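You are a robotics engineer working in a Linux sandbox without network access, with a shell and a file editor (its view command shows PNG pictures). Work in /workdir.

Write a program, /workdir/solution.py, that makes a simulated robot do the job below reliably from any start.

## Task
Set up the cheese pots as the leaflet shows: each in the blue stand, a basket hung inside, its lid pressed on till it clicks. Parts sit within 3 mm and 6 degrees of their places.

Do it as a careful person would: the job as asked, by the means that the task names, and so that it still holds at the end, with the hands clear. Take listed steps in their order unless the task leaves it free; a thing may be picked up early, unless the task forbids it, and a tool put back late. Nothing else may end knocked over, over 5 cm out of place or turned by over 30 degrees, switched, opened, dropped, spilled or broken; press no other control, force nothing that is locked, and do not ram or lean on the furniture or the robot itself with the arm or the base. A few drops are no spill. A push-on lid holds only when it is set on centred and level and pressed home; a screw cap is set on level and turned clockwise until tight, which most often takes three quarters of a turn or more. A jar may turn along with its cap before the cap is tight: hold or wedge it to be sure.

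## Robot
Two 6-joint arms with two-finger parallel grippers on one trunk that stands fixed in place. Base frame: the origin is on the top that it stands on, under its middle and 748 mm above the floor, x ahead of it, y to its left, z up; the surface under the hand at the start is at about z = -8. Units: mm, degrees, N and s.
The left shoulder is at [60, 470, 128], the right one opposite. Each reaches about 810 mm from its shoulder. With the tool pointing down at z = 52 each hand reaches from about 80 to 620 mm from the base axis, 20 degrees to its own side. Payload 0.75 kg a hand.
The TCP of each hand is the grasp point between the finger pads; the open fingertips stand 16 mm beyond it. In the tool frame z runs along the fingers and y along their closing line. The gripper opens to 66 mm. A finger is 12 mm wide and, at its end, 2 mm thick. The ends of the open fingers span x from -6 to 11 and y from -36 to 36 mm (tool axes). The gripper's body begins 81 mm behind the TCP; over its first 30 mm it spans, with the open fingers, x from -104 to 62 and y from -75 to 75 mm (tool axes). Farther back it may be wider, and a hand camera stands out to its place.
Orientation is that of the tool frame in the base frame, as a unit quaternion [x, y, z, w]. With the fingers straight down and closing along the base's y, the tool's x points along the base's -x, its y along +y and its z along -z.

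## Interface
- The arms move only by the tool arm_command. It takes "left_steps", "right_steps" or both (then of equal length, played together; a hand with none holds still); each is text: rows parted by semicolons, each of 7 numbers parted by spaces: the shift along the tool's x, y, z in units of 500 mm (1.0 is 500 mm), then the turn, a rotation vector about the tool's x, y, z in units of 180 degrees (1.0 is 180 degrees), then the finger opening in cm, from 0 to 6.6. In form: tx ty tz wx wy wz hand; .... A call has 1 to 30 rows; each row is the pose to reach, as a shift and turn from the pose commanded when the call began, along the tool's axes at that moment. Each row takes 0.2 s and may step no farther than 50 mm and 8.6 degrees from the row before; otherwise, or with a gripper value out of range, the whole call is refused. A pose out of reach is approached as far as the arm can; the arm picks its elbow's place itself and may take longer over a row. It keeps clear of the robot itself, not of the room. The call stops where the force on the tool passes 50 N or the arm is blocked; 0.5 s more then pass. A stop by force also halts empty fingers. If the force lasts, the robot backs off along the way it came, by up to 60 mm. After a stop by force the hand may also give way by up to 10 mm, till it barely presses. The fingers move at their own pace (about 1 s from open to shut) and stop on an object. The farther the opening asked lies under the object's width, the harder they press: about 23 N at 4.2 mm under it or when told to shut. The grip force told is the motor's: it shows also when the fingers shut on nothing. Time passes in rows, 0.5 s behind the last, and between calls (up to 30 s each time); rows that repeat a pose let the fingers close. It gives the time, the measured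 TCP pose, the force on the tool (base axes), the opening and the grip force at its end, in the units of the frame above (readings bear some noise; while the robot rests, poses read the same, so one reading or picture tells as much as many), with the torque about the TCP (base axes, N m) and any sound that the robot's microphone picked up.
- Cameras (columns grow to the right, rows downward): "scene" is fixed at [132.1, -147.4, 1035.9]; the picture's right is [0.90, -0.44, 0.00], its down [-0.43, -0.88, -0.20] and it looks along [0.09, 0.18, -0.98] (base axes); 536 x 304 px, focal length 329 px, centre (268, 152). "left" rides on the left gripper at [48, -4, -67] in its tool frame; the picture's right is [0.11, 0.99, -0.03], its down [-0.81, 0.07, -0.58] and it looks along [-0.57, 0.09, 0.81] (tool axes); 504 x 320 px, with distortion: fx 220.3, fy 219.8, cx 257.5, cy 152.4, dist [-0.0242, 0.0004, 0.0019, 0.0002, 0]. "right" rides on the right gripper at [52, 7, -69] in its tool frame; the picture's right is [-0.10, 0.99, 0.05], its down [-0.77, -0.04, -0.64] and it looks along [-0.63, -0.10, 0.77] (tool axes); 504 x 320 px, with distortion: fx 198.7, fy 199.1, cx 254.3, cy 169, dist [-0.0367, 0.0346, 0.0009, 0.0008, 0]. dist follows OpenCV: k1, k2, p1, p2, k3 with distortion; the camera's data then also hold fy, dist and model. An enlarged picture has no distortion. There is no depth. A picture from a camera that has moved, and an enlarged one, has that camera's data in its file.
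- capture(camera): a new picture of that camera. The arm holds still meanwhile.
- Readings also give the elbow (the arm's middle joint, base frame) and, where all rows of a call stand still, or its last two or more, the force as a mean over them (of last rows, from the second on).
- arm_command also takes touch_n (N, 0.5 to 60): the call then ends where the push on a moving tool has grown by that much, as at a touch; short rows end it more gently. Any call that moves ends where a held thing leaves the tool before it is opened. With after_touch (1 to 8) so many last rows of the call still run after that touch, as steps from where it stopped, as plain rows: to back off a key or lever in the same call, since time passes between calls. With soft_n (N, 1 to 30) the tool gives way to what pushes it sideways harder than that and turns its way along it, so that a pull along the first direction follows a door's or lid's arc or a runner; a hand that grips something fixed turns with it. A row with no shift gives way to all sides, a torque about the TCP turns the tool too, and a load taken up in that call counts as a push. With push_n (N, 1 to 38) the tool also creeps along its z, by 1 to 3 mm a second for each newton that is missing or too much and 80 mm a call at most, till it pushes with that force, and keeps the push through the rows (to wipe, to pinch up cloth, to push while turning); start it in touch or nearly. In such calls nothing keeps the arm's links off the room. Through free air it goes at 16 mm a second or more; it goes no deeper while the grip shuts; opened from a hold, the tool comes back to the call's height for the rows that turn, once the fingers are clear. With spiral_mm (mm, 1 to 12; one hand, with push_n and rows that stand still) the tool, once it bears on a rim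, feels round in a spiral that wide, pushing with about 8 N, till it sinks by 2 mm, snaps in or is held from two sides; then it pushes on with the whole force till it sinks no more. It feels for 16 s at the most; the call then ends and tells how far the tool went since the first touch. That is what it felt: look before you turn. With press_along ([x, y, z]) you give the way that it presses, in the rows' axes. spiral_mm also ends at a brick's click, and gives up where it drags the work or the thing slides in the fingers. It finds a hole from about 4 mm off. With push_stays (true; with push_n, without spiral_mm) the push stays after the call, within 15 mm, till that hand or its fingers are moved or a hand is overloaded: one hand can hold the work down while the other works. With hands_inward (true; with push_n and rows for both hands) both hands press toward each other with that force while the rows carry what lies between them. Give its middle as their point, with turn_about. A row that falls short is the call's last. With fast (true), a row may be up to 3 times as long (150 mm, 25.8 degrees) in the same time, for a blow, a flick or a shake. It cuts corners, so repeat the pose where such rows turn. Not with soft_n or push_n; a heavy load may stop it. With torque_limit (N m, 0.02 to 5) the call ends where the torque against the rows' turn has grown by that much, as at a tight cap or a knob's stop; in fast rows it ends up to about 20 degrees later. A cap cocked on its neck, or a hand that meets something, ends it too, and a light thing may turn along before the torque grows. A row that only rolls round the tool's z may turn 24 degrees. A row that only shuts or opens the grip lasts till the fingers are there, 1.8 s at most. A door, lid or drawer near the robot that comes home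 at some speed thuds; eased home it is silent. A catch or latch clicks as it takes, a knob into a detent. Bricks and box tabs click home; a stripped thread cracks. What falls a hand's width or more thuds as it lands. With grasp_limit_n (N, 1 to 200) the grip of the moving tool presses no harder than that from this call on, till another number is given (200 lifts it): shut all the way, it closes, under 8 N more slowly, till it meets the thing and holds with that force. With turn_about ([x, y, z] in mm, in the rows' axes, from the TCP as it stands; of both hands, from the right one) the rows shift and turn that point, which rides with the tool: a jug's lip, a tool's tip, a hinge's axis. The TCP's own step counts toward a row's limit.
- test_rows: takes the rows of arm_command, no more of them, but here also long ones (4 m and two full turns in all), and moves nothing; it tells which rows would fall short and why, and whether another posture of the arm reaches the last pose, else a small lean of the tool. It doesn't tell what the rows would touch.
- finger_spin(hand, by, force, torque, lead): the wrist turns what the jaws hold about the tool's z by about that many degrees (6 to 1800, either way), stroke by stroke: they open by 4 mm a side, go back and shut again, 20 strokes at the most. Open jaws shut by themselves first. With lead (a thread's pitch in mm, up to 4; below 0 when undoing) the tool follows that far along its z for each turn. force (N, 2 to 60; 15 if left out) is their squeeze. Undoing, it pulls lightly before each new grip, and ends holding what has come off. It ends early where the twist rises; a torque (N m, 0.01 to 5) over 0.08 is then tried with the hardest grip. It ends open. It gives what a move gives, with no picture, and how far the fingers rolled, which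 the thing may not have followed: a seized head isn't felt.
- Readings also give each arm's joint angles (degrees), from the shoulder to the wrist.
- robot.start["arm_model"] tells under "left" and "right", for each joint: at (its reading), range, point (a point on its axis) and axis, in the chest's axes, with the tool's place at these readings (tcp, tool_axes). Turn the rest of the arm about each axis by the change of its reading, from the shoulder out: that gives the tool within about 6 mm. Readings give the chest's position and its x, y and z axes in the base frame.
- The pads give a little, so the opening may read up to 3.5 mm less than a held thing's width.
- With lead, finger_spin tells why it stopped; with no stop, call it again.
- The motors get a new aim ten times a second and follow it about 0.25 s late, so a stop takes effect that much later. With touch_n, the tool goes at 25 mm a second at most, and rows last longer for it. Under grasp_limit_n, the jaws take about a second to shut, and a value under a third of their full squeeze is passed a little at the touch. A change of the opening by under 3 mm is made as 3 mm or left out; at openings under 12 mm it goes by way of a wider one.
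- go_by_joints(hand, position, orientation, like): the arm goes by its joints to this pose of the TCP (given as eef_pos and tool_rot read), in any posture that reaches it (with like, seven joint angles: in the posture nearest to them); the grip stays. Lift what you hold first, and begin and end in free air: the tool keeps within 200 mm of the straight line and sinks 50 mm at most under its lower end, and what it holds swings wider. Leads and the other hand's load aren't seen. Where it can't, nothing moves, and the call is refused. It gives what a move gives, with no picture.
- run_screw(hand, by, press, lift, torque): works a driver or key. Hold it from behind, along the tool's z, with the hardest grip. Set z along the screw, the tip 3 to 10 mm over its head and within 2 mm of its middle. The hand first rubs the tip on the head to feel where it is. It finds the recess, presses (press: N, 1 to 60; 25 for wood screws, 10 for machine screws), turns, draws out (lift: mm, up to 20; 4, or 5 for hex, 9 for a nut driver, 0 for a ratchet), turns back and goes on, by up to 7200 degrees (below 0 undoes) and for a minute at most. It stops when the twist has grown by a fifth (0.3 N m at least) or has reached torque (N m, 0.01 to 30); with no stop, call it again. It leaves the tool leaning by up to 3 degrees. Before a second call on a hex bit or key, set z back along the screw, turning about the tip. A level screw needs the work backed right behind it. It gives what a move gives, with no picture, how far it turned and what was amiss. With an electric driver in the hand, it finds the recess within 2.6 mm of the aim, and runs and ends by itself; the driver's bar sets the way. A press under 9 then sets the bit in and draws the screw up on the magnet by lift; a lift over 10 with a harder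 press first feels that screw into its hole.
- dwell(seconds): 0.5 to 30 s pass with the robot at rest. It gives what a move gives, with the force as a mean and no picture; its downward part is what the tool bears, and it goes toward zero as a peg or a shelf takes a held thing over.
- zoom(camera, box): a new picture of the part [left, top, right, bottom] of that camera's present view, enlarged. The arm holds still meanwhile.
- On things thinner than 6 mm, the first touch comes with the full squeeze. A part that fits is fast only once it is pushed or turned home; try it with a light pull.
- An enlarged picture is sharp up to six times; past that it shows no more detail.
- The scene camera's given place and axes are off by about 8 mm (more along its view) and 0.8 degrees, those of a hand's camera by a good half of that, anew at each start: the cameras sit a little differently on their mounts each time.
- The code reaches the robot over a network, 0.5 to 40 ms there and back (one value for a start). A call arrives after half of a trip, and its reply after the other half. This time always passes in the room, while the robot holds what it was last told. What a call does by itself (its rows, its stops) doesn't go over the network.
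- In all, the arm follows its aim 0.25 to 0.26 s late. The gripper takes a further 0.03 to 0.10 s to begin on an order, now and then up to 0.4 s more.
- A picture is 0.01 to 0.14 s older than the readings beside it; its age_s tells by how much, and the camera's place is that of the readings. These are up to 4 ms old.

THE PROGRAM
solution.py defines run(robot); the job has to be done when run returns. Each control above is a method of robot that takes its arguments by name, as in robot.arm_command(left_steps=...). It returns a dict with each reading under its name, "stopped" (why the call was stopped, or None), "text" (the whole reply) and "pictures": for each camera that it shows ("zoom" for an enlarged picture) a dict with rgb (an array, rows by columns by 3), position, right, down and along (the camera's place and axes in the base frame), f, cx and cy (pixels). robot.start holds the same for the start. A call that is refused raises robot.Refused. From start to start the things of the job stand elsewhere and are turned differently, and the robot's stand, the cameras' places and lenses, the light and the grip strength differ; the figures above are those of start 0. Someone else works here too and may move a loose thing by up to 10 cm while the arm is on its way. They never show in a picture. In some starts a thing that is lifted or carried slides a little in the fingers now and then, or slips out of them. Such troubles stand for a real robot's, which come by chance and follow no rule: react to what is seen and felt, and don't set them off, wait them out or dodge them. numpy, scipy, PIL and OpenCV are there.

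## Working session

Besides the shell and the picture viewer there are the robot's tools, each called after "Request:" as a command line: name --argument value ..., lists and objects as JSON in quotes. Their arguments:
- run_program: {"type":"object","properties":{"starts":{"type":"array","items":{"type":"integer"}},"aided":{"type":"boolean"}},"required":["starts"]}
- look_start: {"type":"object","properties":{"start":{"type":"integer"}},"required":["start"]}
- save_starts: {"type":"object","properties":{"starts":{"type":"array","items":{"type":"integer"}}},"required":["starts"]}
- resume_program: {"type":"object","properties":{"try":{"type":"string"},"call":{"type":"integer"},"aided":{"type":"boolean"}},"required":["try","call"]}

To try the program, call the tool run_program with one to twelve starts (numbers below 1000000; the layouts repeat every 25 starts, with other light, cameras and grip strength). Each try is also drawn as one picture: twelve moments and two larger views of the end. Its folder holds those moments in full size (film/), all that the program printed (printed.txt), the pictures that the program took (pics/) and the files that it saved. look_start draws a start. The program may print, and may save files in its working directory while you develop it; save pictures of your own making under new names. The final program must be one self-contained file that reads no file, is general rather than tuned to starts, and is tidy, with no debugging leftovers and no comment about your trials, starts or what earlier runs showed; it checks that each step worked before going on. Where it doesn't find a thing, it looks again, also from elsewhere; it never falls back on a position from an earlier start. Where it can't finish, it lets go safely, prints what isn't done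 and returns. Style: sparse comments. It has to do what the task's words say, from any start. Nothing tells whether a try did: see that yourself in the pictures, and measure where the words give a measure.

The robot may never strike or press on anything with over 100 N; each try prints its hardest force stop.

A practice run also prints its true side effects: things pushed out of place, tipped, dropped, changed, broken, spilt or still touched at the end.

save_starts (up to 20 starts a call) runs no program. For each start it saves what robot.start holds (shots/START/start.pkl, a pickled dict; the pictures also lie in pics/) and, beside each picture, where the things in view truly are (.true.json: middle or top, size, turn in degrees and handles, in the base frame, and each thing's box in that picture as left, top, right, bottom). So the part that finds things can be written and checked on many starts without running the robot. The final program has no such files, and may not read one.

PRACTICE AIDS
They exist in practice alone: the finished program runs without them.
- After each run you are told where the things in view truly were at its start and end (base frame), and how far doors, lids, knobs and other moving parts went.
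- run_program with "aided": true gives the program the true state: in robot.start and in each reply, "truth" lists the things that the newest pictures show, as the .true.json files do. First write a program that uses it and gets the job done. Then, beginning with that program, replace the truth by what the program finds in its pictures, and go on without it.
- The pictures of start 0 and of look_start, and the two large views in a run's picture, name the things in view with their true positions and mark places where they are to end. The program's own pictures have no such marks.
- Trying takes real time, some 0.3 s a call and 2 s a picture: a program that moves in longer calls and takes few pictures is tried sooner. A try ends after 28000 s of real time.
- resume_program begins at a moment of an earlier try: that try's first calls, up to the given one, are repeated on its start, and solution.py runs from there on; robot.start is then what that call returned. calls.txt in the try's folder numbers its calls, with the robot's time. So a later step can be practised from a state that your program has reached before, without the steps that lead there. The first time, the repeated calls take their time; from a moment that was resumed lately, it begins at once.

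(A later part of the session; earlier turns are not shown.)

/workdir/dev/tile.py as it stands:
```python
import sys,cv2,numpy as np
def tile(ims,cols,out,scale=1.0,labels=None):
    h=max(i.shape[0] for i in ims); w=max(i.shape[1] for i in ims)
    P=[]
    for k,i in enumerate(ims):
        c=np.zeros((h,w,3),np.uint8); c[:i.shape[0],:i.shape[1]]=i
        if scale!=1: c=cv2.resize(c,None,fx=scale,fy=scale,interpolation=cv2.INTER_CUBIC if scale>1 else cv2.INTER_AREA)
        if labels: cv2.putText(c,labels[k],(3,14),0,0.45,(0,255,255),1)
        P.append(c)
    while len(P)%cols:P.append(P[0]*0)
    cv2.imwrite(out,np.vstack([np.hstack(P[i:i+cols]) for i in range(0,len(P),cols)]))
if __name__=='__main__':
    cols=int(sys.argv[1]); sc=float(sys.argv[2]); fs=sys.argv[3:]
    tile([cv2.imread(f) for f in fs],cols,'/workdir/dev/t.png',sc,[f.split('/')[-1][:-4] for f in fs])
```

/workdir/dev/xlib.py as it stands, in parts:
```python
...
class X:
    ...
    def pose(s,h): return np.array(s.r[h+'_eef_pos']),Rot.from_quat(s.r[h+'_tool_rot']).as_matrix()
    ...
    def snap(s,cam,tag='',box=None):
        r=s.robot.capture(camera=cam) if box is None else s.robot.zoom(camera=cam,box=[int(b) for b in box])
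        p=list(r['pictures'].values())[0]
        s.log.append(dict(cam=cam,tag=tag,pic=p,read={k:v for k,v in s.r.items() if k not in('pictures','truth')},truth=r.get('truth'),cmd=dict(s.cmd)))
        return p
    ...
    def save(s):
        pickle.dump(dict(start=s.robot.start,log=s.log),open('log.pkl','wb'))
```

View /workdir/dev/t.png

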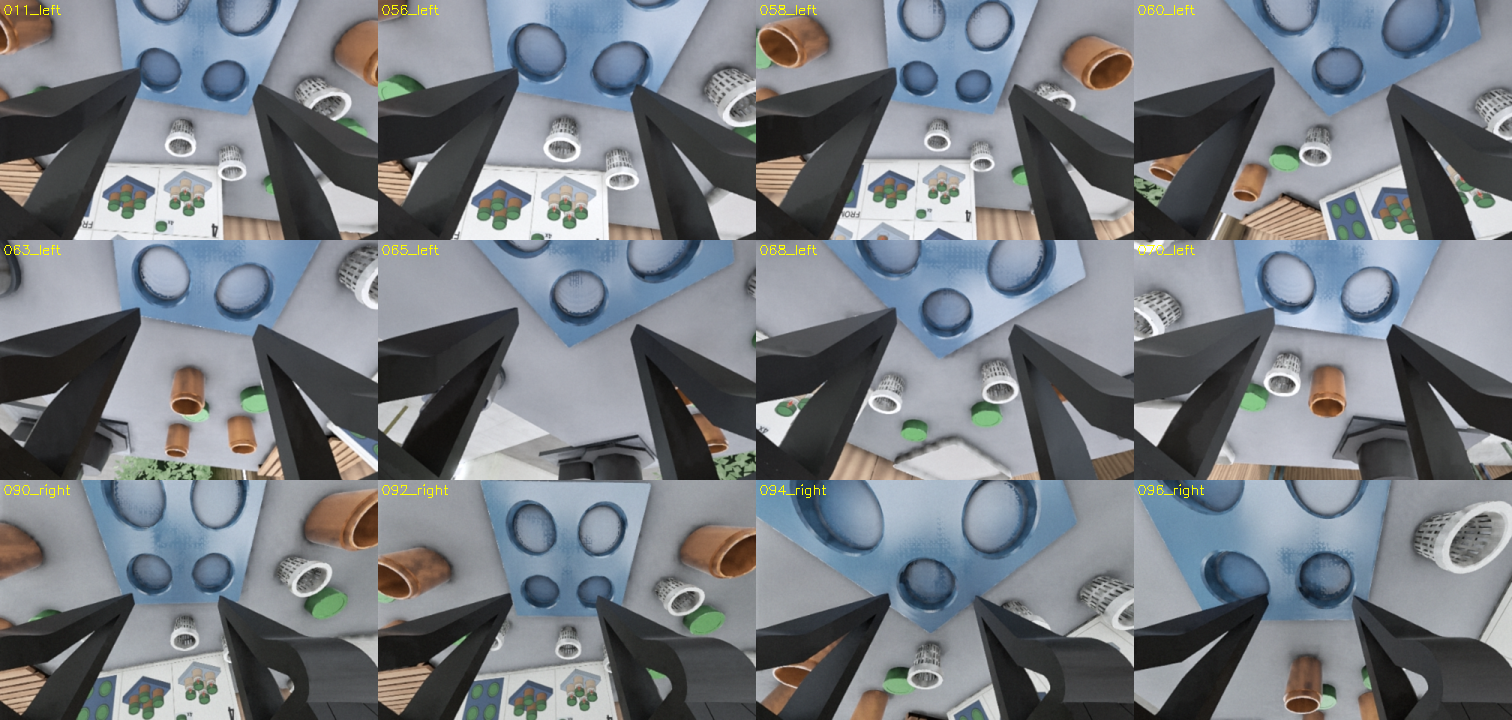

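View /workdir/dev/u.png

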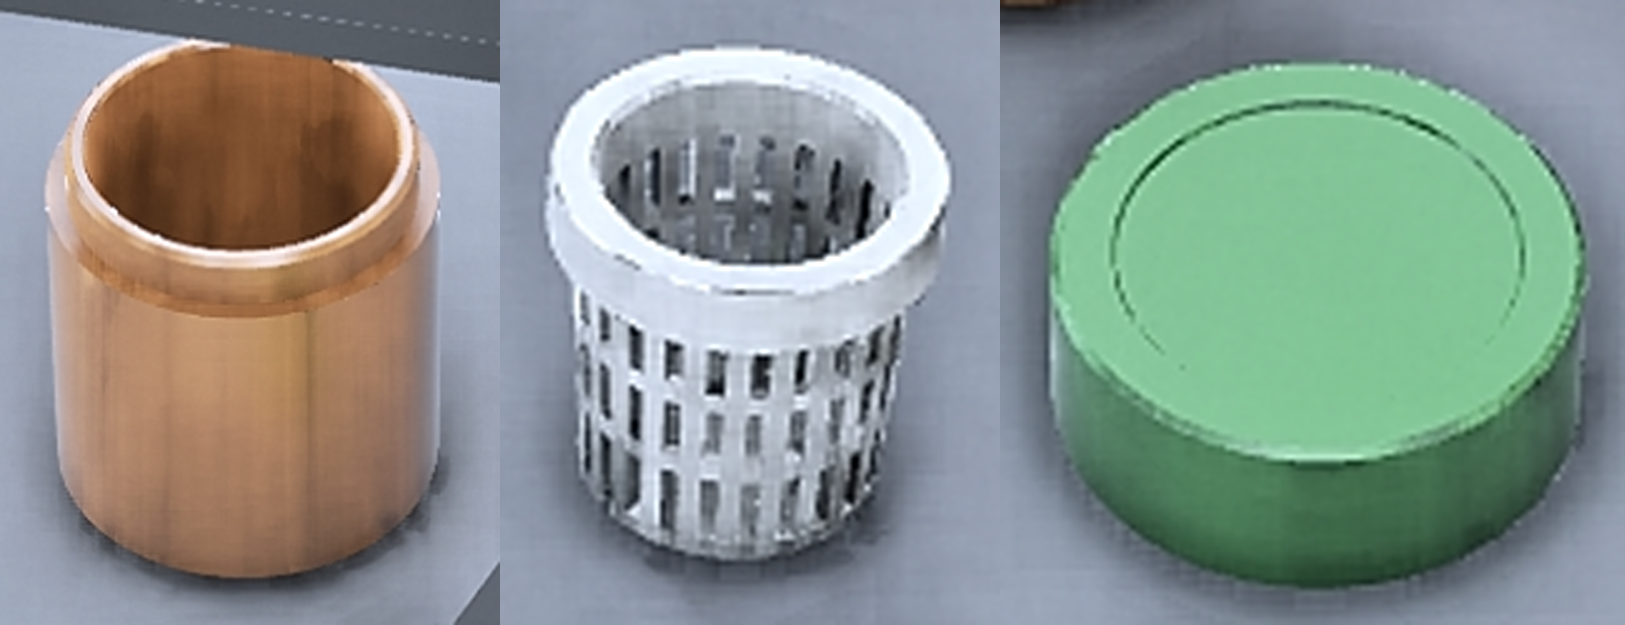

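```bash
cd /workdir; cat > dev/kin.py <<'E'
import numpy as np
from scipy.spatial.transform import Rotation as Rot
L1,L2,L3=305.85,300.0,199.8
def rz(a): c,s=np.cos(a),np.sin(a); return np.array([[c,-s,0],[s,c,0],[0,0,1.]])
def ry(a): c,s=np.cos(a),np.sin(a); return np.array([[c,0,s],[0,1.,0],[-s,0,c]])
SH={'left':np.array([60,470,128.]),'right':np.array([60,-470,128.])}
def fk(h,q):
    A=rz(q[0])@ry(q[1]); B=A@ry(q[2]); R=B@rz(q[3])@ry(q[4])@rz(q[5])
    return SH[h]+L1*A[:,2]+L2*B[:,2]+L3*R[:,2],R
def ik(h,p,R):
    w=p-L3*R[:,2]-SH[h]; r=np.hypot(*w[:2])
    e=np.arccos(np.clip((w@w-L1**2-L2**2)/(2*L1*L2),-1,1))
    a=np.arctan2(w[1],w[0]); s=np.arctan2(r,w[2])-np.arctan2(L2*np.sin(e),L1+L2*np.cos(e))
    M=(rz(a)@ry(s+e)).T@R
    return np.array([a,s,e,np.arctan2(M[1,2],M[0,2]),np.arccos(np.clip(M[2,2],-1,1)),np.arctan2(M[2,1],-M[2,0])])
def jac(h,q):
    p,R=fk(h,q); J=[]
    for i in range(6):
        p2,R2=fk(h,q+1e-6*np.eye(6)[i]); J.append(np.r_[(p2-p)/1000,Rot.from_matrix(R2@R.T).as_rotvec()]/1e-6)
    return np.array(J).T
def natural(h,p,pitch=0,yaw=0):
    d=np.array(p)-SH[h]; return rz(np.arctan2(d[1],d[0])+np.radians(yaw))@ry(np.radians(180-pitch))
E
cat dev/xlib.py dev/kin.py > solution.py; cat >> solution.py <<'E'
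def run(robot):
    x=X(robot); rng=np.random.default_rng(1); M=[]
    def go(h,p,R,tag='',**k):
        x.go(h,p,R,quiet=True,**k); r0=x.r
        x.r=robot.dwell(seconds=0.5)
        M.append(dict(h=h,tag=tag,cmd=x.cmd[h],r0={k:v for k,v in r0.items() if k not in('truth','text')},r={k:v for k,v in x.r.items() if k not in('truth','text')}))
    S=np.array([t['centre'] for t in robot.start['truth'] if 'stand' in t['name']][0])
    def park(h):
        p=SH[h]+[230,np.sign(SH[h][1])*60,70]; go(h,p,natural(h,p))
    try:
        park('left'); park('right'); x.snap('scene','all')
        for h in('left','right'):
            d=S-SH[h]; D=np.hypot(*d[:2]); az=np.arctan2(d[1],d[0])
            n=0
            while n<16:
                z=rng.uniform(105,200); pitch=rng.choice([0,0,-15,15]); yaw=rng.choice([0,0,-40,40])
                if n<11: r=D-rng.uniform(0,200); a=az+rng.uniform(-.15,.15)
                else: r=rng.uniform(170,400); a=az*rng.uniform(.5,1)
                p=np.r_[SH[h][:2]+r*np.array([np.cos(a),np.sin(a)]),z]; R=natural(h,p,pitch,yaw); q=np.degrees(ik(h,p,R))
                if q[2]<22 or q[4]>120 or p[0]>380 or np.hypot(*p[:2])<160: continue
                n+=1; go(h,p,R); x.snap(h,'cal')
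            p=np.r_[SH[h][:2]+min(D-70,500)*np.array([np.cos(az),np.sin(az)]),120]; q0=ik(h,p,natural(h,p))
            go(h,*fk(h,q0))
            for sg in ([1,1,1,1,1,1],[-1,-1,-1,-1,-1,-1],[1,-1,1,-1,-1,1],[-1,1,-1,1,1,-1]):
                go(h,*fk(h,q0-np.radians([1.5,1.2,1.2,3,2,3])*sg),tag='pre'); go(h,*fk(h,q0),tag='hyst',n=4); x.snap(h,'hyst')
            park(h)
    finally:
        x.save(); pickle.dump(M,open('M.pkl','wb'))
E
```

```text
(no output)
```

Request:
run_program --starts '[0,3,6]' --aided true

```text
start 0: the program ran to its end; ended at 153 s after 149 calls; force stops 0; side effects: none; picture: runs/007_start0/film.png
truly, at the start (base frame, mm): blue stoneware stand middle [300.0, 3.0, 5.0], turned -85.0 degrees; brown cheese pot middle [477.0, 78.0, 22.0], turned -50.0 degrees; white draining basket middle [480.0, 10.0, 16.0], turned -44.0 degrees; brown cheese pot middle [183.0, -162.0, 22.0], turned -21.0 degrees; white draining basket middle [330.0, 276.0, 16.0], turned 0.0 degrees; brown cheese pot middle [300.0, 172.0, 22.0], turned 24.0 degrees; white draining basket middle [167.0, 238.0, 16.0], turned -125.0 degrees; brown cheese pot middle [285.0, -334.0, 22.0], turned -157.0 degrees; white draining basket middle [255.0, -156.0, 16.0], turned 170.0 degrees; green lid middle [479.0, 205.0, 2.0], turned 131.0 degrees; green lid middle [254.0, 267.0, 2.0], turned -89.0 degrees; green lid middle [486.0, -81.0, 2.0], turned -66.0 degrees; green lid middle [468.0, -262.0, 2.0], turned -111.0 degrees; cheese pot leaflet middle [658.0, 41.0, 134.0], turned -86.0 degrees
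truly, at the end (base frame, mm): blue stoneware stand middle [300.0, 3.0, 5.0], turned -85.0 degrees; brown cheese pot middle [477.0, 78.0, 22.0], turned -50.0 degrees; white draining basket middle [480.0, 10.0, 16.0], turned -44.0 degrees; brown cheese pot middle [183.0, -162.0, 22.0], turned -21.0 degrees; white draining basket middle [330.0, 276.0, 16.0], turned 0.0 degrees; brown cheese pot middle [300.0, 172.0, 22.0], turned 24.0 degrees; white draining basket middle [167.0, 238.0, 16.0], turned -125.0 degrees; brown cheese pot middle [285.0, -334.0, 22.0], turned -157.0 degrees; white draining basket middle [255.0, -156.0, 16.0], turned 170.0 degrees; green lid middle [479.0, 205.0, 2.0], turned 131.0 degrees; green lid middle [254.0, 267.0, 2.0], turned -89.0 degrees; green lid middle [486.0, -81.0, 2.0], turned -66.0 degrees; green lid middle [468.0, -262.0, 2.0], turned -111.0 degrees; white whey tray middle [604.0, 519.0, 3.0], turned -86.0 degrees; draining rack middle [650.0, -424.0, 2.0], turned -87.0 degrees

start 3: the program ran to its end; ended at 150 s after 149 calls; force stops 0; side effects: none; picture: runs/007_start3/film.png
truly, at the start (base frame, mm): blue stoneware stand middle [250.0, -34.0, 7.0], turned -94.0 degrees; brown cheese pot middle [211.0, 173.0, 24.0], turned -23.0 degrees; white draining basket middle [275.0, -196.0, 18.0], turned -82.0 degrees; brown cheese pot middle [303.0, -339.0, 24.0], turned -131.0 degrees; white draining basket middle [428.0, -30.0, 18.0], turned 40.0 degrees; brown cheese pot middle [99.0, -314.0, 24.0], turned -126.0 degrees; white draining basket middle [96.0, 270.0, 18.0], turned 151.0 degrees; brown cheese pot middle [56.0, -99.0, 24.0], turned -97.0 degrees; white draining basket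 middle [186.0, 319.0, 18.0], turned 176.0 degrees; green lid middle [426.0, 178.0, 3.0], turned -106.0 degrees; green lid middle [313.0, 288.0, 3.0], turned -134.0 degrees; green lid middle [399.0, -104.0, 3.0], turned -87.0 degrees; green lid middle [384.0, -218.0, 3.0], turned -71.0 degrees; cheese pot leaflet middle [589.0, 4.0, 128.0], turned -88.0 degrees
truly, at the end (base frame, mm): blue stoneware stand middle [250.0, -34.0, 7.0], turned -94.0 degrees; brown cheese pot middle [211.0, 173.0, 24.0], turned -23.0 degrees; white draining basket middle [275.0, -196.0, 18.0], turned -82.0 degrees; brown cheese pot middle [303.0, -339.0, 24.0], turned -131.0 degrees; white draining basket middle [428.0, -30.0, 18.0], turned 40.0 degrees; brown cheese pot middle [99.0, -314.0, 24.0], turned -126.0 degrees; white draining basket middle [96.0, 270.0, 18.0], turned 151.0 degrees; brown cheese pot middle [56.0, -99.0, 24.0], turned -97.0 degrees; white draining basket middle [186.0, 319.0, 18.0], turned 176.0 degrees; green lid middle [426.0, 178.0, 3.0], turned -106.0 degrees; green lid middle [313.0, 288.0, 3.0], turned -134.0 degrees; green lid middle [399.0, -104.0, 3.0], turned -87.0 degrees; green lid middle [384.0, -218.0, 3.0], turned -71.0 degrees; white whey tray middle [524.0, 463.0, 3.0], turned -82.0 degrees; draining rack middle [588.0, -457.0, 2.0], turned -90.0 degrees

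start 6: the program ran to its end; ended at 149 s after 149 calls; force stops 0; side effects: none; picture: runs/007_start6/film.png
truly, at the start (base frame, mm): blue stoneware stand middle [298.0, -46.0, 8.0], turned -89.0 degrees; brown cheese pot middle [461.0, 5.0, 26.0], turned -150.0 degrees; white draining basket middle [346.0, -308.0, 20.0], turned 22.0 degrees; brown cheese pot middle [215.0, -241.0, 26.0], turned -64.0 degrees; white draining basket middle [106.0, -203.0, 20.0], turned 60.0 degrees; brown cheese pot middle [303.0, 154.0, 26.0], turned -114.0 degrees; white draining basket middle [166.0, 251.0, 20.0], turned 95.0 degrees; brown cheese pot middle [265.0, 394.0, 26.0], turned -120.0 degrees; white draining basket middle [441.0, -272.0, 20.0], turned 86.0 degrees; green lid middle [407.0, 197.0, 5.0], turned -51.0 degrees; green lid middle [464.0, 321.0, 5.0], turned -149.0 degrees; green lid middle [533.0, -309.0, 5.0], turned 156.0 degrees; green lid middle [466.0, -166.0, 5.0], turned -73.0 degrees; cheese pot leaflet middle [647.0, -37.0, 135.0], turned -94.0 degrees
truly, at the end (base frame, mm): blue stoneware stand middle [298.0, -46.0, 8.0], turned -89.0 degrees; brown cheese pot middle [461.0, 5.0, 26.0], turned -150.0 degrees; white draining basket middle [346.0, -308.0, 20.0], turned 22.0 degrees; brown cheese pot middle [215.0, -241.0, 26.0], turned -64.0 degrees; white draining basket middle [106.0, -203.0, 20.0], turned 60.0 degrees; brown cheese pot middle [303.0, 154.0, 26.0], turned -114.0 degrees; white draining basket middle [166.0, 251.0, 20.0], turned 95.0 degrees; brown cheese pot middle [265.0, 394.0, 26.0], turned -120.0 degrees; white draining basket middle [441.0, -272.0, 20.0], turned 86.0 degrees; green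 lid middle [407.0, 197.0, 5.0], turned -51.0 degrees; green lid middle [464.0, 321.0, 5.0], turned -149.0 degrees; green lid middle [533.0, -309.0, 5.0], turned 156.0 degrees; green lid middle [466.0, -166.0, 5.0], turned -73.0 degrees; draining rack middle [597.0, -514.0, 4.0], turned -94.0 degrees; white whey tray middle [660.0, 420.0, 4.0], turned -95.0 degrees
```

```bash
cd /workdir/dev; cat > an1.py <<'E'
import pickle,sys
from kin import *
np.set_printoptions(precision=2,suppress=True,linewidth=200)
for s in (0,3,6):
    M=pickle.load(open(f'../runs/007_start{s}/M.pkl','rb'))
    for h in ('left','right'):
        E=[];T=[];D=[];C=[];G=[]
        prev=None
        for m in M:
            if m['h']!=h: continue
            r=m['r']; pose=lambda r:(np.array(r[h+'_eef_pos']),Rot.from_quat(r[h+'_tool_rot']).as_matrix())
            q=ik(h,*pose(r)); qc=ik(h,*m['cmd']); q0=ik(h,*pose(m['r0']))
            j=np.array(r[h+'_joint angles'])[[0,1,3,4,5,6]]*([-1,1,1,-1,1,-1] if h=='left' else 1)+[0,11.227,0,0,0,0]
            tau=jac(h,q).T@np.r_[r[h+'_mean force'],r[h+'_moment']]
            if prev is not None:
                E.append(np.degrees(qc-q));T.append(tau);D.append(np.degrees(q)-j);C.append(np.degrees(q-q0));G.append(np.degrees(q-prev))
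                if s==0 and h=='left': print(np.sign(G[-1]).astype(int),E[-1],T[-1],C[-1],m['tag'])
            prev=q
        E,T,D,G=map(np.array,(E,T,D,G))
        print(s,h,'ik-joints',D.mean(0),D.std(0))
        f=[np.polyfit(np.radians(E[:,i]),-T[:,i],1) for i in range(6)]
        print('  kp',np.array(f)[:,0],'res',np.array([np.std(np.polyval(f[i],np.radians(E[:,i]))+T[:,i]) for i in range(6)]))
        for sg in(1,-1): print('  dir',sg,np.array([np.median(E[sg*G[:,i]>.5,i]) for i in range(6)]),np.array([np.std(E[sg*G[:,i]>.5,i]) for i in range(6)]))
E
python3 an1.py
```

```text
[-1  1 -1  1 -1 -1] [-0.15  0.59 -0.94  0.07  0.18 -0.21] [ 0.21  0.68  1.93 -0.16  1.16 -0.  ] [ 0.04  0.25 -0.52 -0.03  0.26  0.1 ] 
[-1 -1  1 -1 -1  1] [-0.42 -0.3   0.13 -0.24  0.24  0.2 ] [ 0.11 -0.08 -1.34  0.02 -0.84 -0.06] [-0.04 -0.05  0.06  0.08 -0.11 -0.02] 
[ 1  1 -1  1  1 -1] [ 0.31  0.59 -0.84 -0.52  0.2   0.41] [-0.12  0.42  1.66 -0.03  0.85 -0.05] [-0.01  0.11 -0.2   0.04  0.25 -0.02] 
[-1  1 -1 -1  1 -1] [-0.3   0.42 -0.84 -0.47  0.2  -0.17] [0.18 0.57 1.9  0.1  1.18 0.04] [ 0.01  0.07 -0.11 -0.    0.04 -0.11] 
[-1  1 -1 -1 -1  1] [-0.15  0.4  -0.7  -0.29  0.11  0.46] [ 0.17  0.53  1.94  0.03  1.35 -0.04] [-0.   -0.    0.    0.   -0.    0.16] 
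[ 1 -1  1 -1  1  1] [ 0.25 -0.48  0.1  -0.25  0.12  0.3 ] [-0.08 -0.15 -1.62  0.01 -1.17 -0.  ] [ 0.01 -0.28  0.46  0.   -0.18  0.  ] 
[-1 -1  1  1  1  1] [-0.02 -0.56 -0.75 -0.4   0.04  0.38] [ 0.14  0.96  0.71 -0.05  0.   -0.04] [-0.05 -0.   -0.02  0.11  0.04  0.2 ] 
[-1  1  1 -1 -1 -1] [-0.14  0.19  0.48 -0.38  0.01  0.04] [ 0.04 -0.75 -0.87  0.06 -0.22  0.07] [ 0.    0.01  0.09  0.   -0.1  -0.11] 
[ 1 -1  1 -1  1 -1] [ 0.29 -0.68 -0.73 -0.27  0.27  0.22] [-0.1   0.99  0.68 -0.08 -0.08  0.01] [-0.01 -0.05  0.07 -0.   -0.02 -0.01] 
[-1  1 -1  1  1  1] [ 0.04  0.46 -0.64 -0.38  0.12  0.9 ] [ 0.22  0.48  1.81 -0.14  1.19 -0.06] [-0.03 -0.03  0.06  0.14 -0.09 -0.05] 
[ 1 -1  1  1 -1 -1] [-0.11 -0.62  0.3  -0.33  0.02  0.25] [ 0.04 -0.08 -1.22  0.09 -0.76  0.03] [-0.13 -0.04  0.05  0.26 -0.08 -0.33] 
[ 1 -1  1 -1  1  1] [ 0.58 -0.32  0.22 -0.13  0.3   0.84] [-0.15 -0.03 -1.35 -0.02 -0.9  -0.06] [-0.02 -0.07  0.07  0.1   0.03 -0.03] 
[ 1  1  1 -1 -1 -1] [ 0.4   0.42  0.25 -0.33  0.32 -0.06] [-0.06 -0.46 -0.79 -0.09 -0.19  0.04] [-0.04 -0.03  0.17  0.04 -0.39 -0.13] 
[ 1 -1  1 -1 -1  1] [ 0.29  0.02  0.08  0.54  0.47 -0.15] [-0.04 -0.16 -1.22 -0.24 -0.71 -0.01] [ 0.09  0.01  0.07 -0.04  0.03  0.11] 
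[-1  1 -1 -1  1 -1] [-0.31  0.73 -0.97  0.15  0.55 -0.05] [-0.18  0.53  1.75  0.12  0.89  0.02] [-0.05  0.09 -0.16  0.06 -0.03 -0.05] 
[-1 -1  1  1 -1  1] [-0.23 -0.16  0.28  0.04 -0.01  0.27] [ 0.07 -0.15 -1.42 -0.06 -0.77 -0.08] [-0.01 -0.07  0.17  0.06 -0.22  0.02] 
[-1  1 -1  1  1 -1] [-0.27  0.41 -0.38 -0.3  -0.21  0.49] [ 0.05  0.52  1.9  -0.07  1.17 -0.06] [-0.1   0.43 -0.62  0.14  0.41 -0.13] 
[-1 -1 -1 -1 -1 -1] [-0.15 -0.78 -0.5  -0.51 -0.15 -0.09] [-0.1   0.7  -0.02  0.05 -0.33  0.08] [-0.01 -0.05  0.03  0.03 -0.23 -0.02] pre
[1 1 1 1 1 1] [ 0.22  0.41  0.38 -0.39  0.05  0.34] [-0.03 -0.63 -0.51 -0.05 -0.13 -0.03] [-0.    0.01 -0.01  0.1   0.06  0.07] hyst
[1 1 1 1 1 1] [-0.    0.64  0.04  0.01  0.24  0.23] [-0.02 -0.85 -0.73 -0.07 -0.18 -0.06] [-0.01  0.12 -0.    0.15  0.09 -0.04] pre
[-1 -1 -1 -1 -1 -1] [-0.16 -0.52 -0.6  -0.26 -0.24 -0.23] [0.16 0.9  0.87 0.12 0.25 0.03] [-0.02  0.03 -0.04 -0.    0.01 -0.02] hyst
[-1  1 -1  1  1 -1] [-0.05  0.58 -0.71 -0.25  0.28  0.03] [ 0.17  0.49  1.87 -0.    1.15  0.03] [-0.05 -0.   -0.1   0.26  0.14 -0.2 ] pre
[ 1 -1  1 -1 -1  1] [ 0.34 -0.6   0.24 -0.28 -0.08  0.52] [-0.07 -0.19 -1.67 -0.02 -1.15 -0.05] [ 0.18 -0.04  0.1  -0.26 -0.09  0.33] hyst
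[ 1 -1  1 -1 -1  1] [ 0.24 -0.91  0.38 -0.27 -0.1   0.47] [-0.08 -0.05 -1.6  -0.05 -1.2  -0.05] [ 0.08 -0.07  0.16 -0.37 -0.15  0.34] pre
[-1  1 -1  1  1 -1] [-0.17  0.29 -0.72 -0.08  0.12 -0.28] [0.11 0.64 1.65 0.03 0.9  0.03] [ 0.06 -0.02 -0.04 -0.1   0.01 -0.01] hyst
[ 1 -1  1 -1  1  1] [-1.02  0.81 -1.92  1.15  0.25 -1.06] [-0.14  0.3   1.33 -0.12  0.6  -0.03] [ 0.24 -0.04  0.05 -0.11  0.01  0.14] 
0 left ik-joints [  0.    -0.02 -11.23  -0.01  -0.04  -0.05] [0.04 0.04 0.05 0.05 0.05 0.07]
  kp [  5.78   4.66 115.35   6.28 -36.18   3.29] res [0.12 0.52 0.76 0.08 0.84 0.04]
  dir 1 [ 0.27  0.44  0.13 -0.17  0.2   0.36] [0.39 0.15 0.66 0.18 0.16 0.49]
  dir -1 [-0.16 -0.4  -0.7  -0.26  0.02 -0.07] [0.12 0.45 0.18 0.49 0.2  0.15]
0 right ik-joints [ -0.    -0.02 -11.22  -0.01  -0.02   0.03] [0.05 0.05 0.05 0.06 0.08 0.08]
  kp [25.52  2.43 71.48  4.63 16.52  7.77] res [0.12 0.42 1.06 0.08 0.8  0.05]
  dir 1 [0.21 0.48 0.14 0.32 0.2  0.15] [0.15 0.27 0.61 0.5  0.3  0.32]
  dir -1 [-0.29 -0.29 -0.6   0.16 -0.04 -0.35] [0.18 0.54 0.48 0.22 0.32 0.22]
3 left ik-joints [  0.    -0.03 -11.21   0.02  -0.06  -0.05] [0.04 0.05 0.08 0.05 0.07 0.06]
  kp [ 11.81  14.99 123.17   5.29 -44.72   3.68] res [0.13 0.51 0.7  0.07 0.82 0.04]
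  dir 1 [ 0.3   0.66  0.19 -0.19  0.1   0.54] [0.36 0.09 0.5  0.18 0.16 0.32]
  dir -1 [-0.16 -0.41 -0.81 -0.18 -0.07 -0.11] [0.1  0.38 0.24 0.56 0.24 0.24]
3 right ik-joints [ -0.02  -0.02 -11.2    0.03  -0.04   0.01] [0.04 0.04 0.05 0.05 0.06 0.06]
  kp [ 23.93   3.49 118.28   1.75 -36.69   3.85] res [0.1  0.34 0.58 0.07 0.69 0.04]
  dir 1 [0.21 0.41 0.19 0.23 0.14 0.27] [0.1  0.16 0.48 0.53 0.15 0.4 ]
  dir -1 [-0.28 -0.44 -0.46 -0.06 -0.03 -0.18] [0.24 0.25 0.18 0.21 0.13 0.37]
6 left ik-joints [  0.01  -0.02 -11.22  -0.    -0.04  -0.04] [0.04 0.05 0.07 0.05 0.07 0.07]
  kp [13.59  1.12 93.37  3.15  6.99  3.99] res [0.1  0.48 1.04 0.07 0.91 0.04]
  dir 1 [ 0.26  0.25  0.16 -0.17  0.17  0.4 ] [0.23 0.26 0.52 0.24 0.24 0.38]
  dir -1 [-0.14 -0.63 -0.28 -0.33 -0.03 -0.12] [0.1  0.42 0.4  0.51 0.33 0.2 ]
6 right ik-joints [  0.    -0.03 -11.19   0.    -0.04   0.03] [0.04 0.05 0.07 0.05 0.07 0.05]
  kp [ 17.59   3.73 123.2    2.81 -70.24   4.31] res [0.13 0.37 0.54 0.08 0.7  0.03]
  dir 1 [ 0.22  0.48  0.36  0.27  0.08 -0.04] [0.1  0.12 0.46 0.52 0.17 0.34]
  dir -1 [-0.25 -0.41 -0.55  0.23 -0.27 -0.49] [0.31 0.37 0.22 0.14 0.13 0.42]
```

```bash
cd /workdir/dev
cat > geo.py <<'E'
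import pickle,json,cv2,numpy as np
from scipy.optimize import least_squares
from scipy.spatial.transform import Rotation as Rot
np.set_printoptions(precision=2,suppress=True,linewidth=200)
def load(f):
    p=json.load(open(f+'.json')); p={k:(np.array(v) if isinstance(v,list) else v) for k,v in p.items()}; p['rgb']=cv2.imread(f+'.png')[...,::-1].copy(); return p
def proj(p,X):
    d=X-p['position']; z=d@p['along']
    return np.stack([p['cx']-.5+p['f']*(d@p['right'])/z, p['cy']-.5+p['f']*(d@p['down'])/z],-1)
def circ(c,r,z,n=90):
    a=np.linspace(0,2*np.pi,n,endpoint=False); return np.c_[c[0]+r*np.cos(a),c[1]+r*np.sin(a),0*a+c[2]+z]
def draw(p,curves,k,crop=None):
    im=cv2.resize(p['rgb'][...,::-1],None,fx=k,fy=k,interpolation=cv2.INTER_CUBIC)
    for X in curves:
        for u in proj(p,X): cv2.circle(im,tuple(int(round(v)) for v in (u+.5)*k-.5),1,(0,0,255),-1)
    return im if crop is None else im[crop[0]*k:crop[1]*k,crop[2]*k:crop[3]*k]
if __name__=='__main__':
    p=load('../runs/004_start7/pics/004_zoom'); s=179/184
    px=np.array([[119.5,46],[413.5,35.5],[448,212],[109.5,226.5],[112,264],[445,249]])
    loc=np.array([[-92,92,28],[92,92,28],[92,-92,28],[-92,-92,28],[-92,-92,0],[92,-92,0]])*s
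    W=lambda x,L:L@Rot.from_rotvec(x[3:]).as_matrix().T+x[:3]
    r=least_squares(lambda x:(proj(p,W(x,loc))-px).ravel(),[272,66,-8,0,0,0]); print(r.x,r.fun)
    C=[W(r.x,loc)]
    for a in(-40,40):
        for b in(-40,40):
            for rr,z in((32.5,28),(30,25),(30,8)): C.append(W(r.x,s*circ([a,b,0],rr,z,50)))
    cv2.imwrite('t.png',draw(p,C,4,(25,275,95,465)))
E
python3 geo.py
```

```text
[278.89  70.51  -4.46  -0.     0.     0.03] [-0.53 -0.03  0.35 -0.33 -1.11 -1.33 -0.18 -1.59  1.17  1.36  0.3   1.93]
```

View /workdir/dev/t.png

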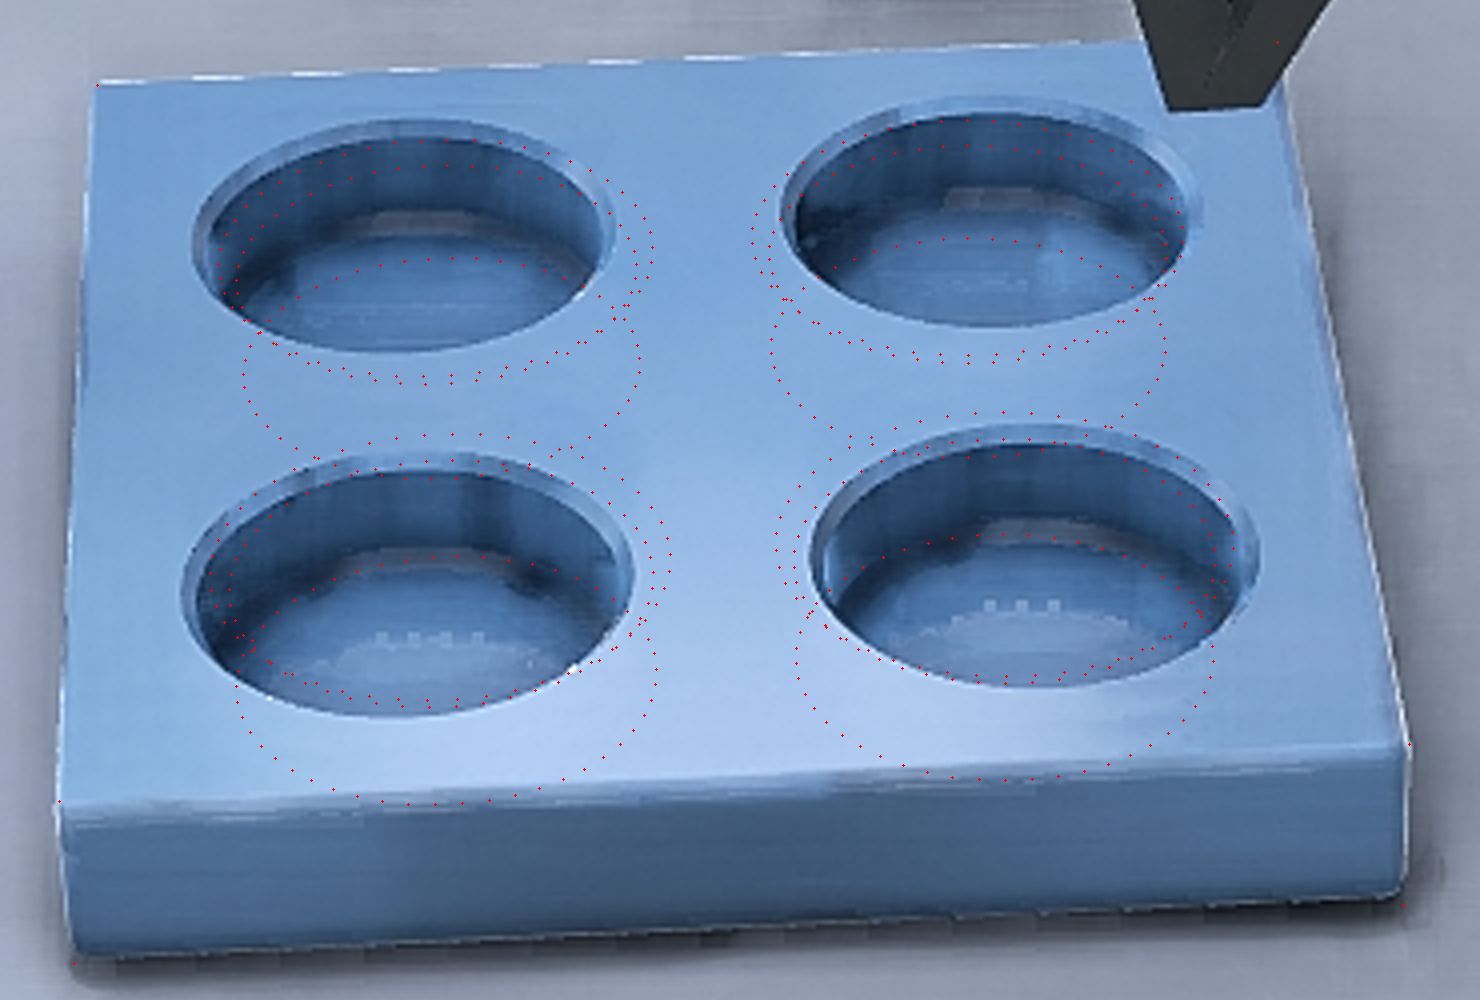

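```bash
cd /workdir/dev; cat > vis0.py <<'E'
import cv2,numpy as np
from scipy.spatial.transform import Rotation as Rot
from kin import rz,ry
G=dict(half=92.,sh=28.,pitch=44.,hole=32.3,pr=29.,pin=23.4,ph=62.,lr=29.8,lh=21.5,br=25.2,bin=20.,bh=50.)
def turn(w): return cv2.Rodrigues(np.asarray(w,float))[0]
class View:
    def __init__(s,pic):
        s.rgb=pic['rgb']; s.h,s.w=s.rgb.shape[:2]
        s.f=np.array([pic['f'],pic.get('fy',pic['f'])]); s.c=np.array([pic['cx'],pic['cy']])-.5
        s.dist=np.array(pic.get('dist',np.zeros(5)))
        u,_,vt=np.linalg.svd(np.c_[pic['right'],pic['down'],pic['along']]); s.R=u@vt; s.p=np.array(pic['position'],float)
        s.img=np.log(s.rgb.astype(np.float32)+25)
    def pix(s,Xc):
        z=np.maximum(Xc[...,2],1); x,y=Xc[...,0]/z,Xc[...,1]/z; r2=np.minimum(x*x+y*y,3.2); k1,k2,p1,p2,k3=s.dist
        g=1+r2*(k1+r2*(k2+r2*k3))
        return np.stack([x*g+2*p1*x*y+p2*(r2+2*x*x),y*g+p1*(r2+2*y*y)+2*p2*x*y],-1)*s.f+s.c
    def proj(s,X): return s.pix((X-s.p)@s.R)
def ring(r,z,n,c=(0,0)):
    a=(np.arange(n)+.5)*2*np.pi/n; return np.c_[c[0]+r*np.cos(a),c[1]+r*np.sin(a),np.full(n,z)],np.c_[-np.sin(a),np.cos(a),0*a]
def line(a,b,n):
    a,b=np.array(a,float),np.array(b,float); t=(np.arange(n)[:,None]+.5)/n; return a+t*(b-a),np.tile((b-a)/np.linalg.norm(b-a),(n,1))
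def sides(eye,r,z0,z1,n):
    a=np.arctan2(eye[1],eye[0]); d=np.hypot(*eye[:2])
    if d<r*1.1: return []
    return [line([r*np.cos(b),r*np.sin(b),z0],[r*np.cos(b),r*np.sin(b),z1],n) for b in (a+np.arccos(r/d),a-np.arccos(r/d))]
def facing(PT,eye,want=True):
    P,T=PT; m=(np.sum((eye-P)[:,:2]*np.c_[T[:,1],-T[:,0]],1)>0)==want; return P[m],T[m]
def curves(kind,eye):
    g=G;C=[]
    if kind=='stand':
        h=g['half']; K=[(-h,-h),(h,-h),(h,h),(-h,h)]
        for i in range(4):
            C+=[('top',facing(line([*K[i-1],g['sh']],[*K[i],g['sh']],30),eye,False)),('foot',facing(line([*K[i-1],0],[*K[i],0],30),eye))]
            C+=[('hole',ring(g['hole'],g['sh'],40,np.array(K[i])/h*g['pitch']))]
    if kind=='pot':
        C+=[('pin',ring(g['pin'],g['ph'],36)),('pfoot',facing(ring(g['pr'],1,36),eye))]+[('pside',l) for l in sides(eye,g['pr'],4,50,8)]
    if kind=='lid':
        C+=[('ltop',ring(g['lr'],g['lh'],40)),('lfoot',facing(ring(g['lr'],0,40),eye))]
    if kind=='basket':
        C+=[('btop',facing(ring(g['br'],g['bh'],36),eye,False)),('bin',ring(g['bin'],g['bh'],36))]
    return C
def hidden(kind,eye,P):
    if kind=='stand':
        t=np.clip((np.array([28,14.])[:,None]-eye[2])/(P[:,2]-eye[2]),0,1); Q=eye+t[...,None]*(P-eye)
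        return ((np.abs(Q[...,:2]).max(-1)<93)&(t<1)).any(0)
    r,h={'pot':(31,63),'lid':(32,23),'basket':(27,51)}[kind]
    d=P-eye; t0=(h-eye[2])/d[:,2]; t=np.clip(-(d[:,:2]@eye[:2])/np.sum(d[:,:2]**2,1),t0,1)
    return (t0<1)&(np.hypot(*(eye[:2]+t[:,None]*d[:,:2]).T)<r)
def samples(v,bodies,s,mask=None):
    out=[]
    for i,(kind,p,R) in enumerate(bodies):
        for name,(P,T) in curves(kind,(v.p-p)@R/s):
            out+=[(i,name,a,s*R@a+p,R@b) for a,b in zip(P,T)]
    I,N,L,X,T=[np.array(a) for a in zip(*out)]
    u=v.proj(X); ok=(u>4).all(1)&(u<[v.w-5,v.h-5]).all(1)&(((X-v.p)@v.R[:,2])>20)
    for i,(kind,p,R) in enumerate(bodies): ok&=~(hidden(kind,(v.p-p)@R/s,(X-p)@R/s)&(I!=i))
    if mask is not None:
        k=np.clip(u.round().astype(int),0,[v.w-1,v.h-1]); ok&=~mask[k[:,1],k[:,0]]
    t=v.proj(X+.1*T)-u; t/=np.linalg.norm(t,axis=1)[:,None]+1e-12
    return [a[ok] for a in (I,N,L,X,u,np.c_[t[:,1],-t[:,0]])]
def profile(v,u,n,L,step=.5):
    o=np.arange(-L-1,L+1+1e-6,step); t=np.c_[-n[:,1],n[:,0]]; acc=0
    for a in(-1.2,0,1.2):
        q=(u[:,None]+a*t[:,None]+o[None,:,None]*n[:,None]).astype(np.float32); acc=acc+cv2.remap(v.img,q,None,cv2.INTER_LINEAR,borderMode=cv2.BORDER_REPLICATE)/3
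    g=np.linalg.norm(acc[:,4:]-acc[:,:-4],axis=2); return o[2:-2],g
def edges(v,u,n,L):
    o,g=profile(v,u,n,L); pk=(g[:,1:-1]>g[:,:-2])&(g[:,1:-1]>=g[:,2:])
    k=np.argmax(pk*g[:,1:-1]*np.exp(-.5*(o[1:-1]/(.7*L))**2),1)+1; i=np.arange(len(u)); a,b,c=g[i,k-1],g[i,k],g[i,k+1]
    return o[k]+.25*np.clip((c-a)/np.maximum(2*b-a-c,1e-6),-1,1),np.where(pk[i,k-1],b,0)
def coarse(v,u,n,L=30):
    im=cv2.GaussianBlur(v.img,(0,0),1.2); ch=np.dstack([im.mean(2)*.5,im[...,0]-im[...,2],2*im[...,1]-im[...,0]-im[...,2]])
    gx,gy=cv2.Sobel(ch,-1,1,0)/8,cv2.Sobel(ch,-1,0,1)/8
    sh=np.stack(np.meshgrid(*[np.arange(-L,L+1,1.5)]*2),-1).reshape(-1,2); q=(u[None]+sh[:,None]).astype(np.float32)
    a,b=cv2.remap(gx,q,None,1),cv2.remap(gy,q,None,1)
    g=np.linalg.norm(a*n[:,0,None]+b*n[:,1,None],axis=2)-np.linalg.norm(a*n[:,1,None]-b*n[:,0,None],axis=2)
    return sh[np.argmax(np.clip(g,-.05,.05).sum(1))]
def fingermask(v):
    g=cv2.GaussianBlur(v.rgb.max(2),(0,0),1.5); m=cv2.morphologyEx((g<85).astype(np.uint8),cv2.MORPH_OPEN,np.ones((5,5)))
    n,l=cv2.connectedComponents(m); keep=[i for i in set(l[-1]) if i]; m=np.isin(l,keep); m=np.maximum.accumulate(m,0)
    return cv2.dilate(m.astype(np.uint8),np.ones((11,11)))>0
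def locate(v,bodies,s,mask,first=True):
    if first:
        I,N,L,X,u,n=samples(v,bodies,s,mask); d=coarse(v,u,n)/v.f*.85; v.R=v.R@turn([d[1],-d[0],0])
    for Lp in ((10,8,6,4,3,2.5) if first else (3,2.5)):
        I,N,L,X,u,n=samples(v,bodies,s,mask); o,g=edges(v,u,n,Lp); tgt=u+o[:,None]*n; x=np.zeros(6)
        f=lambda x:np.sum((v.pix((X-v.p-x[:3])@(turn(x[3:]/100)@v.R))-tgt)*n,1)
        for it in range(6):
            r=f(x); J=np.array([(f(x+.01*e)-r)/.01 for e in np.eye(6)]).T; w=np.clip(g/.15,0,1)/(1+(r/(Lp*(1 if it<1 else .25)))**2)
            x-=np.linalg.solve(J.T@(J*w[:,None])+np.eye(6)*.02*Lp,J.T@(w*r))
        r=f(x); v.p=v.p+x[:3]; v.R=turn(x[3:]/100)@v.R
    return dict(I=I,N=N,L=L,tgt=tgt,n=n,r=r,w=w)
def show(v,bodies,s,mask=None,k=2):
    im=cv2.resize(v.rgb[...,::-1],None,fx=k,fy=k,interpolation=cv2.INTER_CUBIC)
    for u in samples(v,bodies,s,mask)[4]: cv2.circle(im,tuple(int(round(a)) for a in (u+.5)*k-.5),1,(0,0,255),-1)
    return im
E
cat > an2.py <<'E'
import pickle,sys
from vis0 import *
from kin import *
from tile import tile
np.set_printoptions(precision=2,suppress=True,linewidth=200)
def bodies_of(T):
    st=[t for t in T if 'stand' in t['name']][0]; s=st['size'][0]/184
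    H=dict(stand=28,pot=62,lid=21.5,basket=50); T=[t for t in T if t['name'].split()[-1] in H]
    z=np.mean([[t['foot_top_z'][0],t['centre'][2]-s*H[k]/2,t['foot_top_z'][1]-s*H[k]] for t in T for k in[t['name'].split()[-1]]])
    return [(t['name'].split()[-1],np.array([*t['centre'][:2],z]),rz(np.radians(t['yaw']))) for t in T],s
if __name__=='__main__':
  ims=[];ALL={}
  for s in (0,3,6):
    D=pickle.load(open(f'../runs/007_start{s}/log.pkl','rb')); B,sc=bodies_of(D['start']['truth']); ALL[s]=[]
    for k,e in enumerate(D['log']):
        h=e['cam']
        if h=='scene': continue
        v=View(e['pic']); p0,R0=v.p,v.R; m=fingermask(v); o=locate(v,B,sc,m)
        tp,tR=np.array(e['read'][h+'_eef_pos']),Rot.from_quat(e['read'][h+'_tool_rot']).as_matrix(); q=ik(h,tp,tR); A=rz(q[0])
        dR=v.R@R0.T; dp=v.p+dR@(tp-p0)-tp
        if s==0: print(s,h,e['tag'],np.degrees(q).round(),'dp',dp@A,'dr',Rot.from_matrix(dR).as_rotvec(degrees=True)@A,len(o['r']),'%.2f'%np.mean(np.abs(o['r'])<.8))
        ALL[s].append(dict(h=h,q=q,p0=p0,R0=R0,p=v.p,R=v.R,tp=tp,tR=tR,o=o,tag=e['tag'],k=k))
        if k in(2,25): ims.append(show(v,B,sc,m))
  pickle.dump(ALL,open('all.pkl','wb')); tile(ims,2,'t.png',.75)
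E
time python3 an2.py
```

```text
0 left cal [-59.  31.  67.  11.  71. -46.] dp [ 1.92 -5.46 -1.55] dr [-1.08 -1.14 -0.2 ] 293 0.74
0 left cal [-64.   5. 105.   0.  54.  -0.] dp [ 1.61 -5.46 -2.29] dr [-0.26 -1.5   0.31] 500 0.66
0 left cal [-62.  15.  88.   1.  77.  -0.] dp [ 0.48 -5.18 -3.42] dr [-0.52 -1.53 -0.09] 486 0.64
0 left cal [-63.  33.  67.   0.  81. -40.] dp [ 2.03 -7.21 -2.81] dr [-0.49 -1.18  0.15] 452 0.58
0 left cal [-67.  38.  62.   0.  80.  -0.] dp [ 2.52 -5.82 -2.59] dr [-0.04 -1.29  0.16] 334 0.64
0 left cal [-55.  26.  70.   0.  84.  -0.] dp [ 0.31 -3.83 -2.34] dr [-0.74 -1.38 -0.11] 480 0.75
0 left cal [-67.  23.  71.   0.  87.  40.] dp [ 1.61 -3.71 -3.04] dr [-0.4  -1.66 -0.35] 476 0.71
0 left cal [-69.  26.  80.   0.  74. -40.] dp [ 1.63 -6.3  -1.49] dr [-1.31 -1.51  0.13] 410 0.59
0 left cal [-56.  21.  80.   0.  80. -40.] dp [ 0.17 -5.41 -2.96] dr [-1.05 -1.48 -0.01] 416 0.75
0 left cal [-74.  36.  68.   9.  88.  34.] dp [ 0.98 -4.95 -6.46] dr [ 0.16 -2.05 -0.52] 216 0.71
0 left cal [-72.  15.  88.  12.  67. -49.] dp [ 2.14 -7.55 -3.75] dr [-0.59 -1.34 -0.3 ] 553 0.68
0 left cal [-61.   7.  94.   8.  92.  33.] dp [ 0.87 -5.56 -4.03] dr [-0.39 -1.47 -0.22] 440 0.68
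0 left cal [-51.  16.  94.  -8.  81. -33.] dp [ 0.19 -5.68 -3.31] dr [-0.88 -1.25  0.45] 207 0.77
0 left cal [-27.  -4. 117.  -9.  79. -30.] dp [-2.5  -1.23 -2.93] dr [-1.94 -1.87  0.22] 75 0.85
0 left cal [-41.  21.  75.  -9.  95. -35.] dp [-0.04 -6.34 -3.25] dr [-0.8  -1.16  0.11] 309 0.67
0 left cal [-54.  -2. 113.  -0.  54.  -0.] dp [ 1.06 -5.77 -1.92] dr [-0.12 -1.45  0.46] 492 0.58
0 left hyst [-63.  32.  70.   0.  77.  -0.] dp [ 1.43 -4.8  -3.05] dr [-0.76 -1.5  -0.07] 268 0.62
0 left hyst [-63.  33.  71.   0.  77.   0.] dp [ 1.34 -4.62 -1.96] dr [-0.68 -1.41 -0.04] 286 0.62
0 left hyst [-63.  33.  71.   0.  77.  -1.] dp [ 1.6  -4.33 -2.53] dr [-0.98 -1.43 -0.1 ] 302 0.63
0 left hyst [-63.  32.  72.   0.  77.   0.] dp [ 1.13 -4.43 -3.07] dr [-0.93 -1.56 -0.11] 259 0.64
0 right cal [65. 26. 69. -1. 70.  0.] dp [-4.22  1.93  2.72] dr [ 1.35 -0.62  1.76] 506 0.68
0 right cal [ 59.  31.  61.  10.  76. -45.] dp [-4.41  1.57  3.05] dr [ 1.59 -0.54  1.68] 520 0.62
0 right cal [55. 13. 86. -0. 67. -0.] dp [-4.17  2.68  1.73] dr [ 1.14 -0.53  1.66] 449 0.71
0 right cal [ 70.  13.  88.  -1.  79. -39.] dp [-4.54  2.78  3.32] dr [ 1.84 -0.09  1.57] 292 0.63
0 right cal [59. 15. 86. -0. 79.  0.] dp [-3.69  4.89  2.43] dr [ 1.42 -0.5   1.52] 517 0.64
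0 right cal [58. 13. 86. -0. 82. -0.] dp [-3.76  4.2   3.27] dr [ 1.63 -0.49  1.58] 529 0.56
0 right cal [58. 11. 97. -0. 57.  0.] dp [-2.69  4.43  1.42] dr [ 0.7  -0.58  1.22] 458 0.57
0 right cal [ 61.  49.  40.  -0. 107.   0.] dp [-4.03  4.5   3.71] dr [ 2.01 -0.48  1.69] 334 0.67
0 right cal [67. 33. 71. -0. 76. 40.] dp [-0.16  5.85  2.98] dr [ 1.02 -0.36  1.39] 406 0.58
0 right cal [66. 12. 90. -0. 78.  0.] dp [-3.42  5.37  2.61] dr [ 1.43 -0.47  1.57] 600 0.64
0 right cal [58. 23. 71. -0. 85.  0.] dp [-4.41  4.59  2.25] dr [ 1.39 -0.58  1.68] 473 0.66
0 right cal [ 34. -14. 109.   0.  84.  -0.] dp [-3.22  6.5   3.52] dr [ 1.12 -0.16  1.64] 276 0.81
0 right cal [ 30.   2. 110.  13.  58. -52.] dp [-1.84  0.29  2.04] dr [ 1.74 -0.38  1.62] 436 0.62
0 right cal [ 46.   6. 101.  -0.  72.  -0.] dp [-2.55  2.3   2.34] dr [ 2.13 -0.28  1.48] 287 0.68
0 right cal [ 43.   8.  96.  -0.  76. -40.] dp [-4.08  0.56  2.3 ] dr [ 2.14 -0.16  1.72] 526 0.57
0 right cal [ 38.  -8. 115.   0.  87.  -0.] dp [-2.49  7.27  7.33] dr [1.75 0.21 1.21] 162 0.86
0 right hyst [63. 33. 68. -0. 78. -0.] dp [-3.43  4.72  2.57] dr [ 1.4  -0.54  1.37] 365 0.68
0 right hyst [64. 34. 69. -0. 78.  0.] dp [-2.4   4.63  3.07] dr [ 1.6  -0.37  1.33] 355 0.68
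0 right hyst [63. 34. 69. -0. 78. -0.] dp [-2.96  4.56  3.09] dr [ 1.6  -0.52  1.32] 320 0.64
0 right hyst [63. 33. 70. -0. 78.  0.] dp [-3.14  4.83  2.07] dr [ 1.34 -0.58  1.29] 364 0.70
real	0m16.927s
user	0m16.384s
sys	0m1.432s
```

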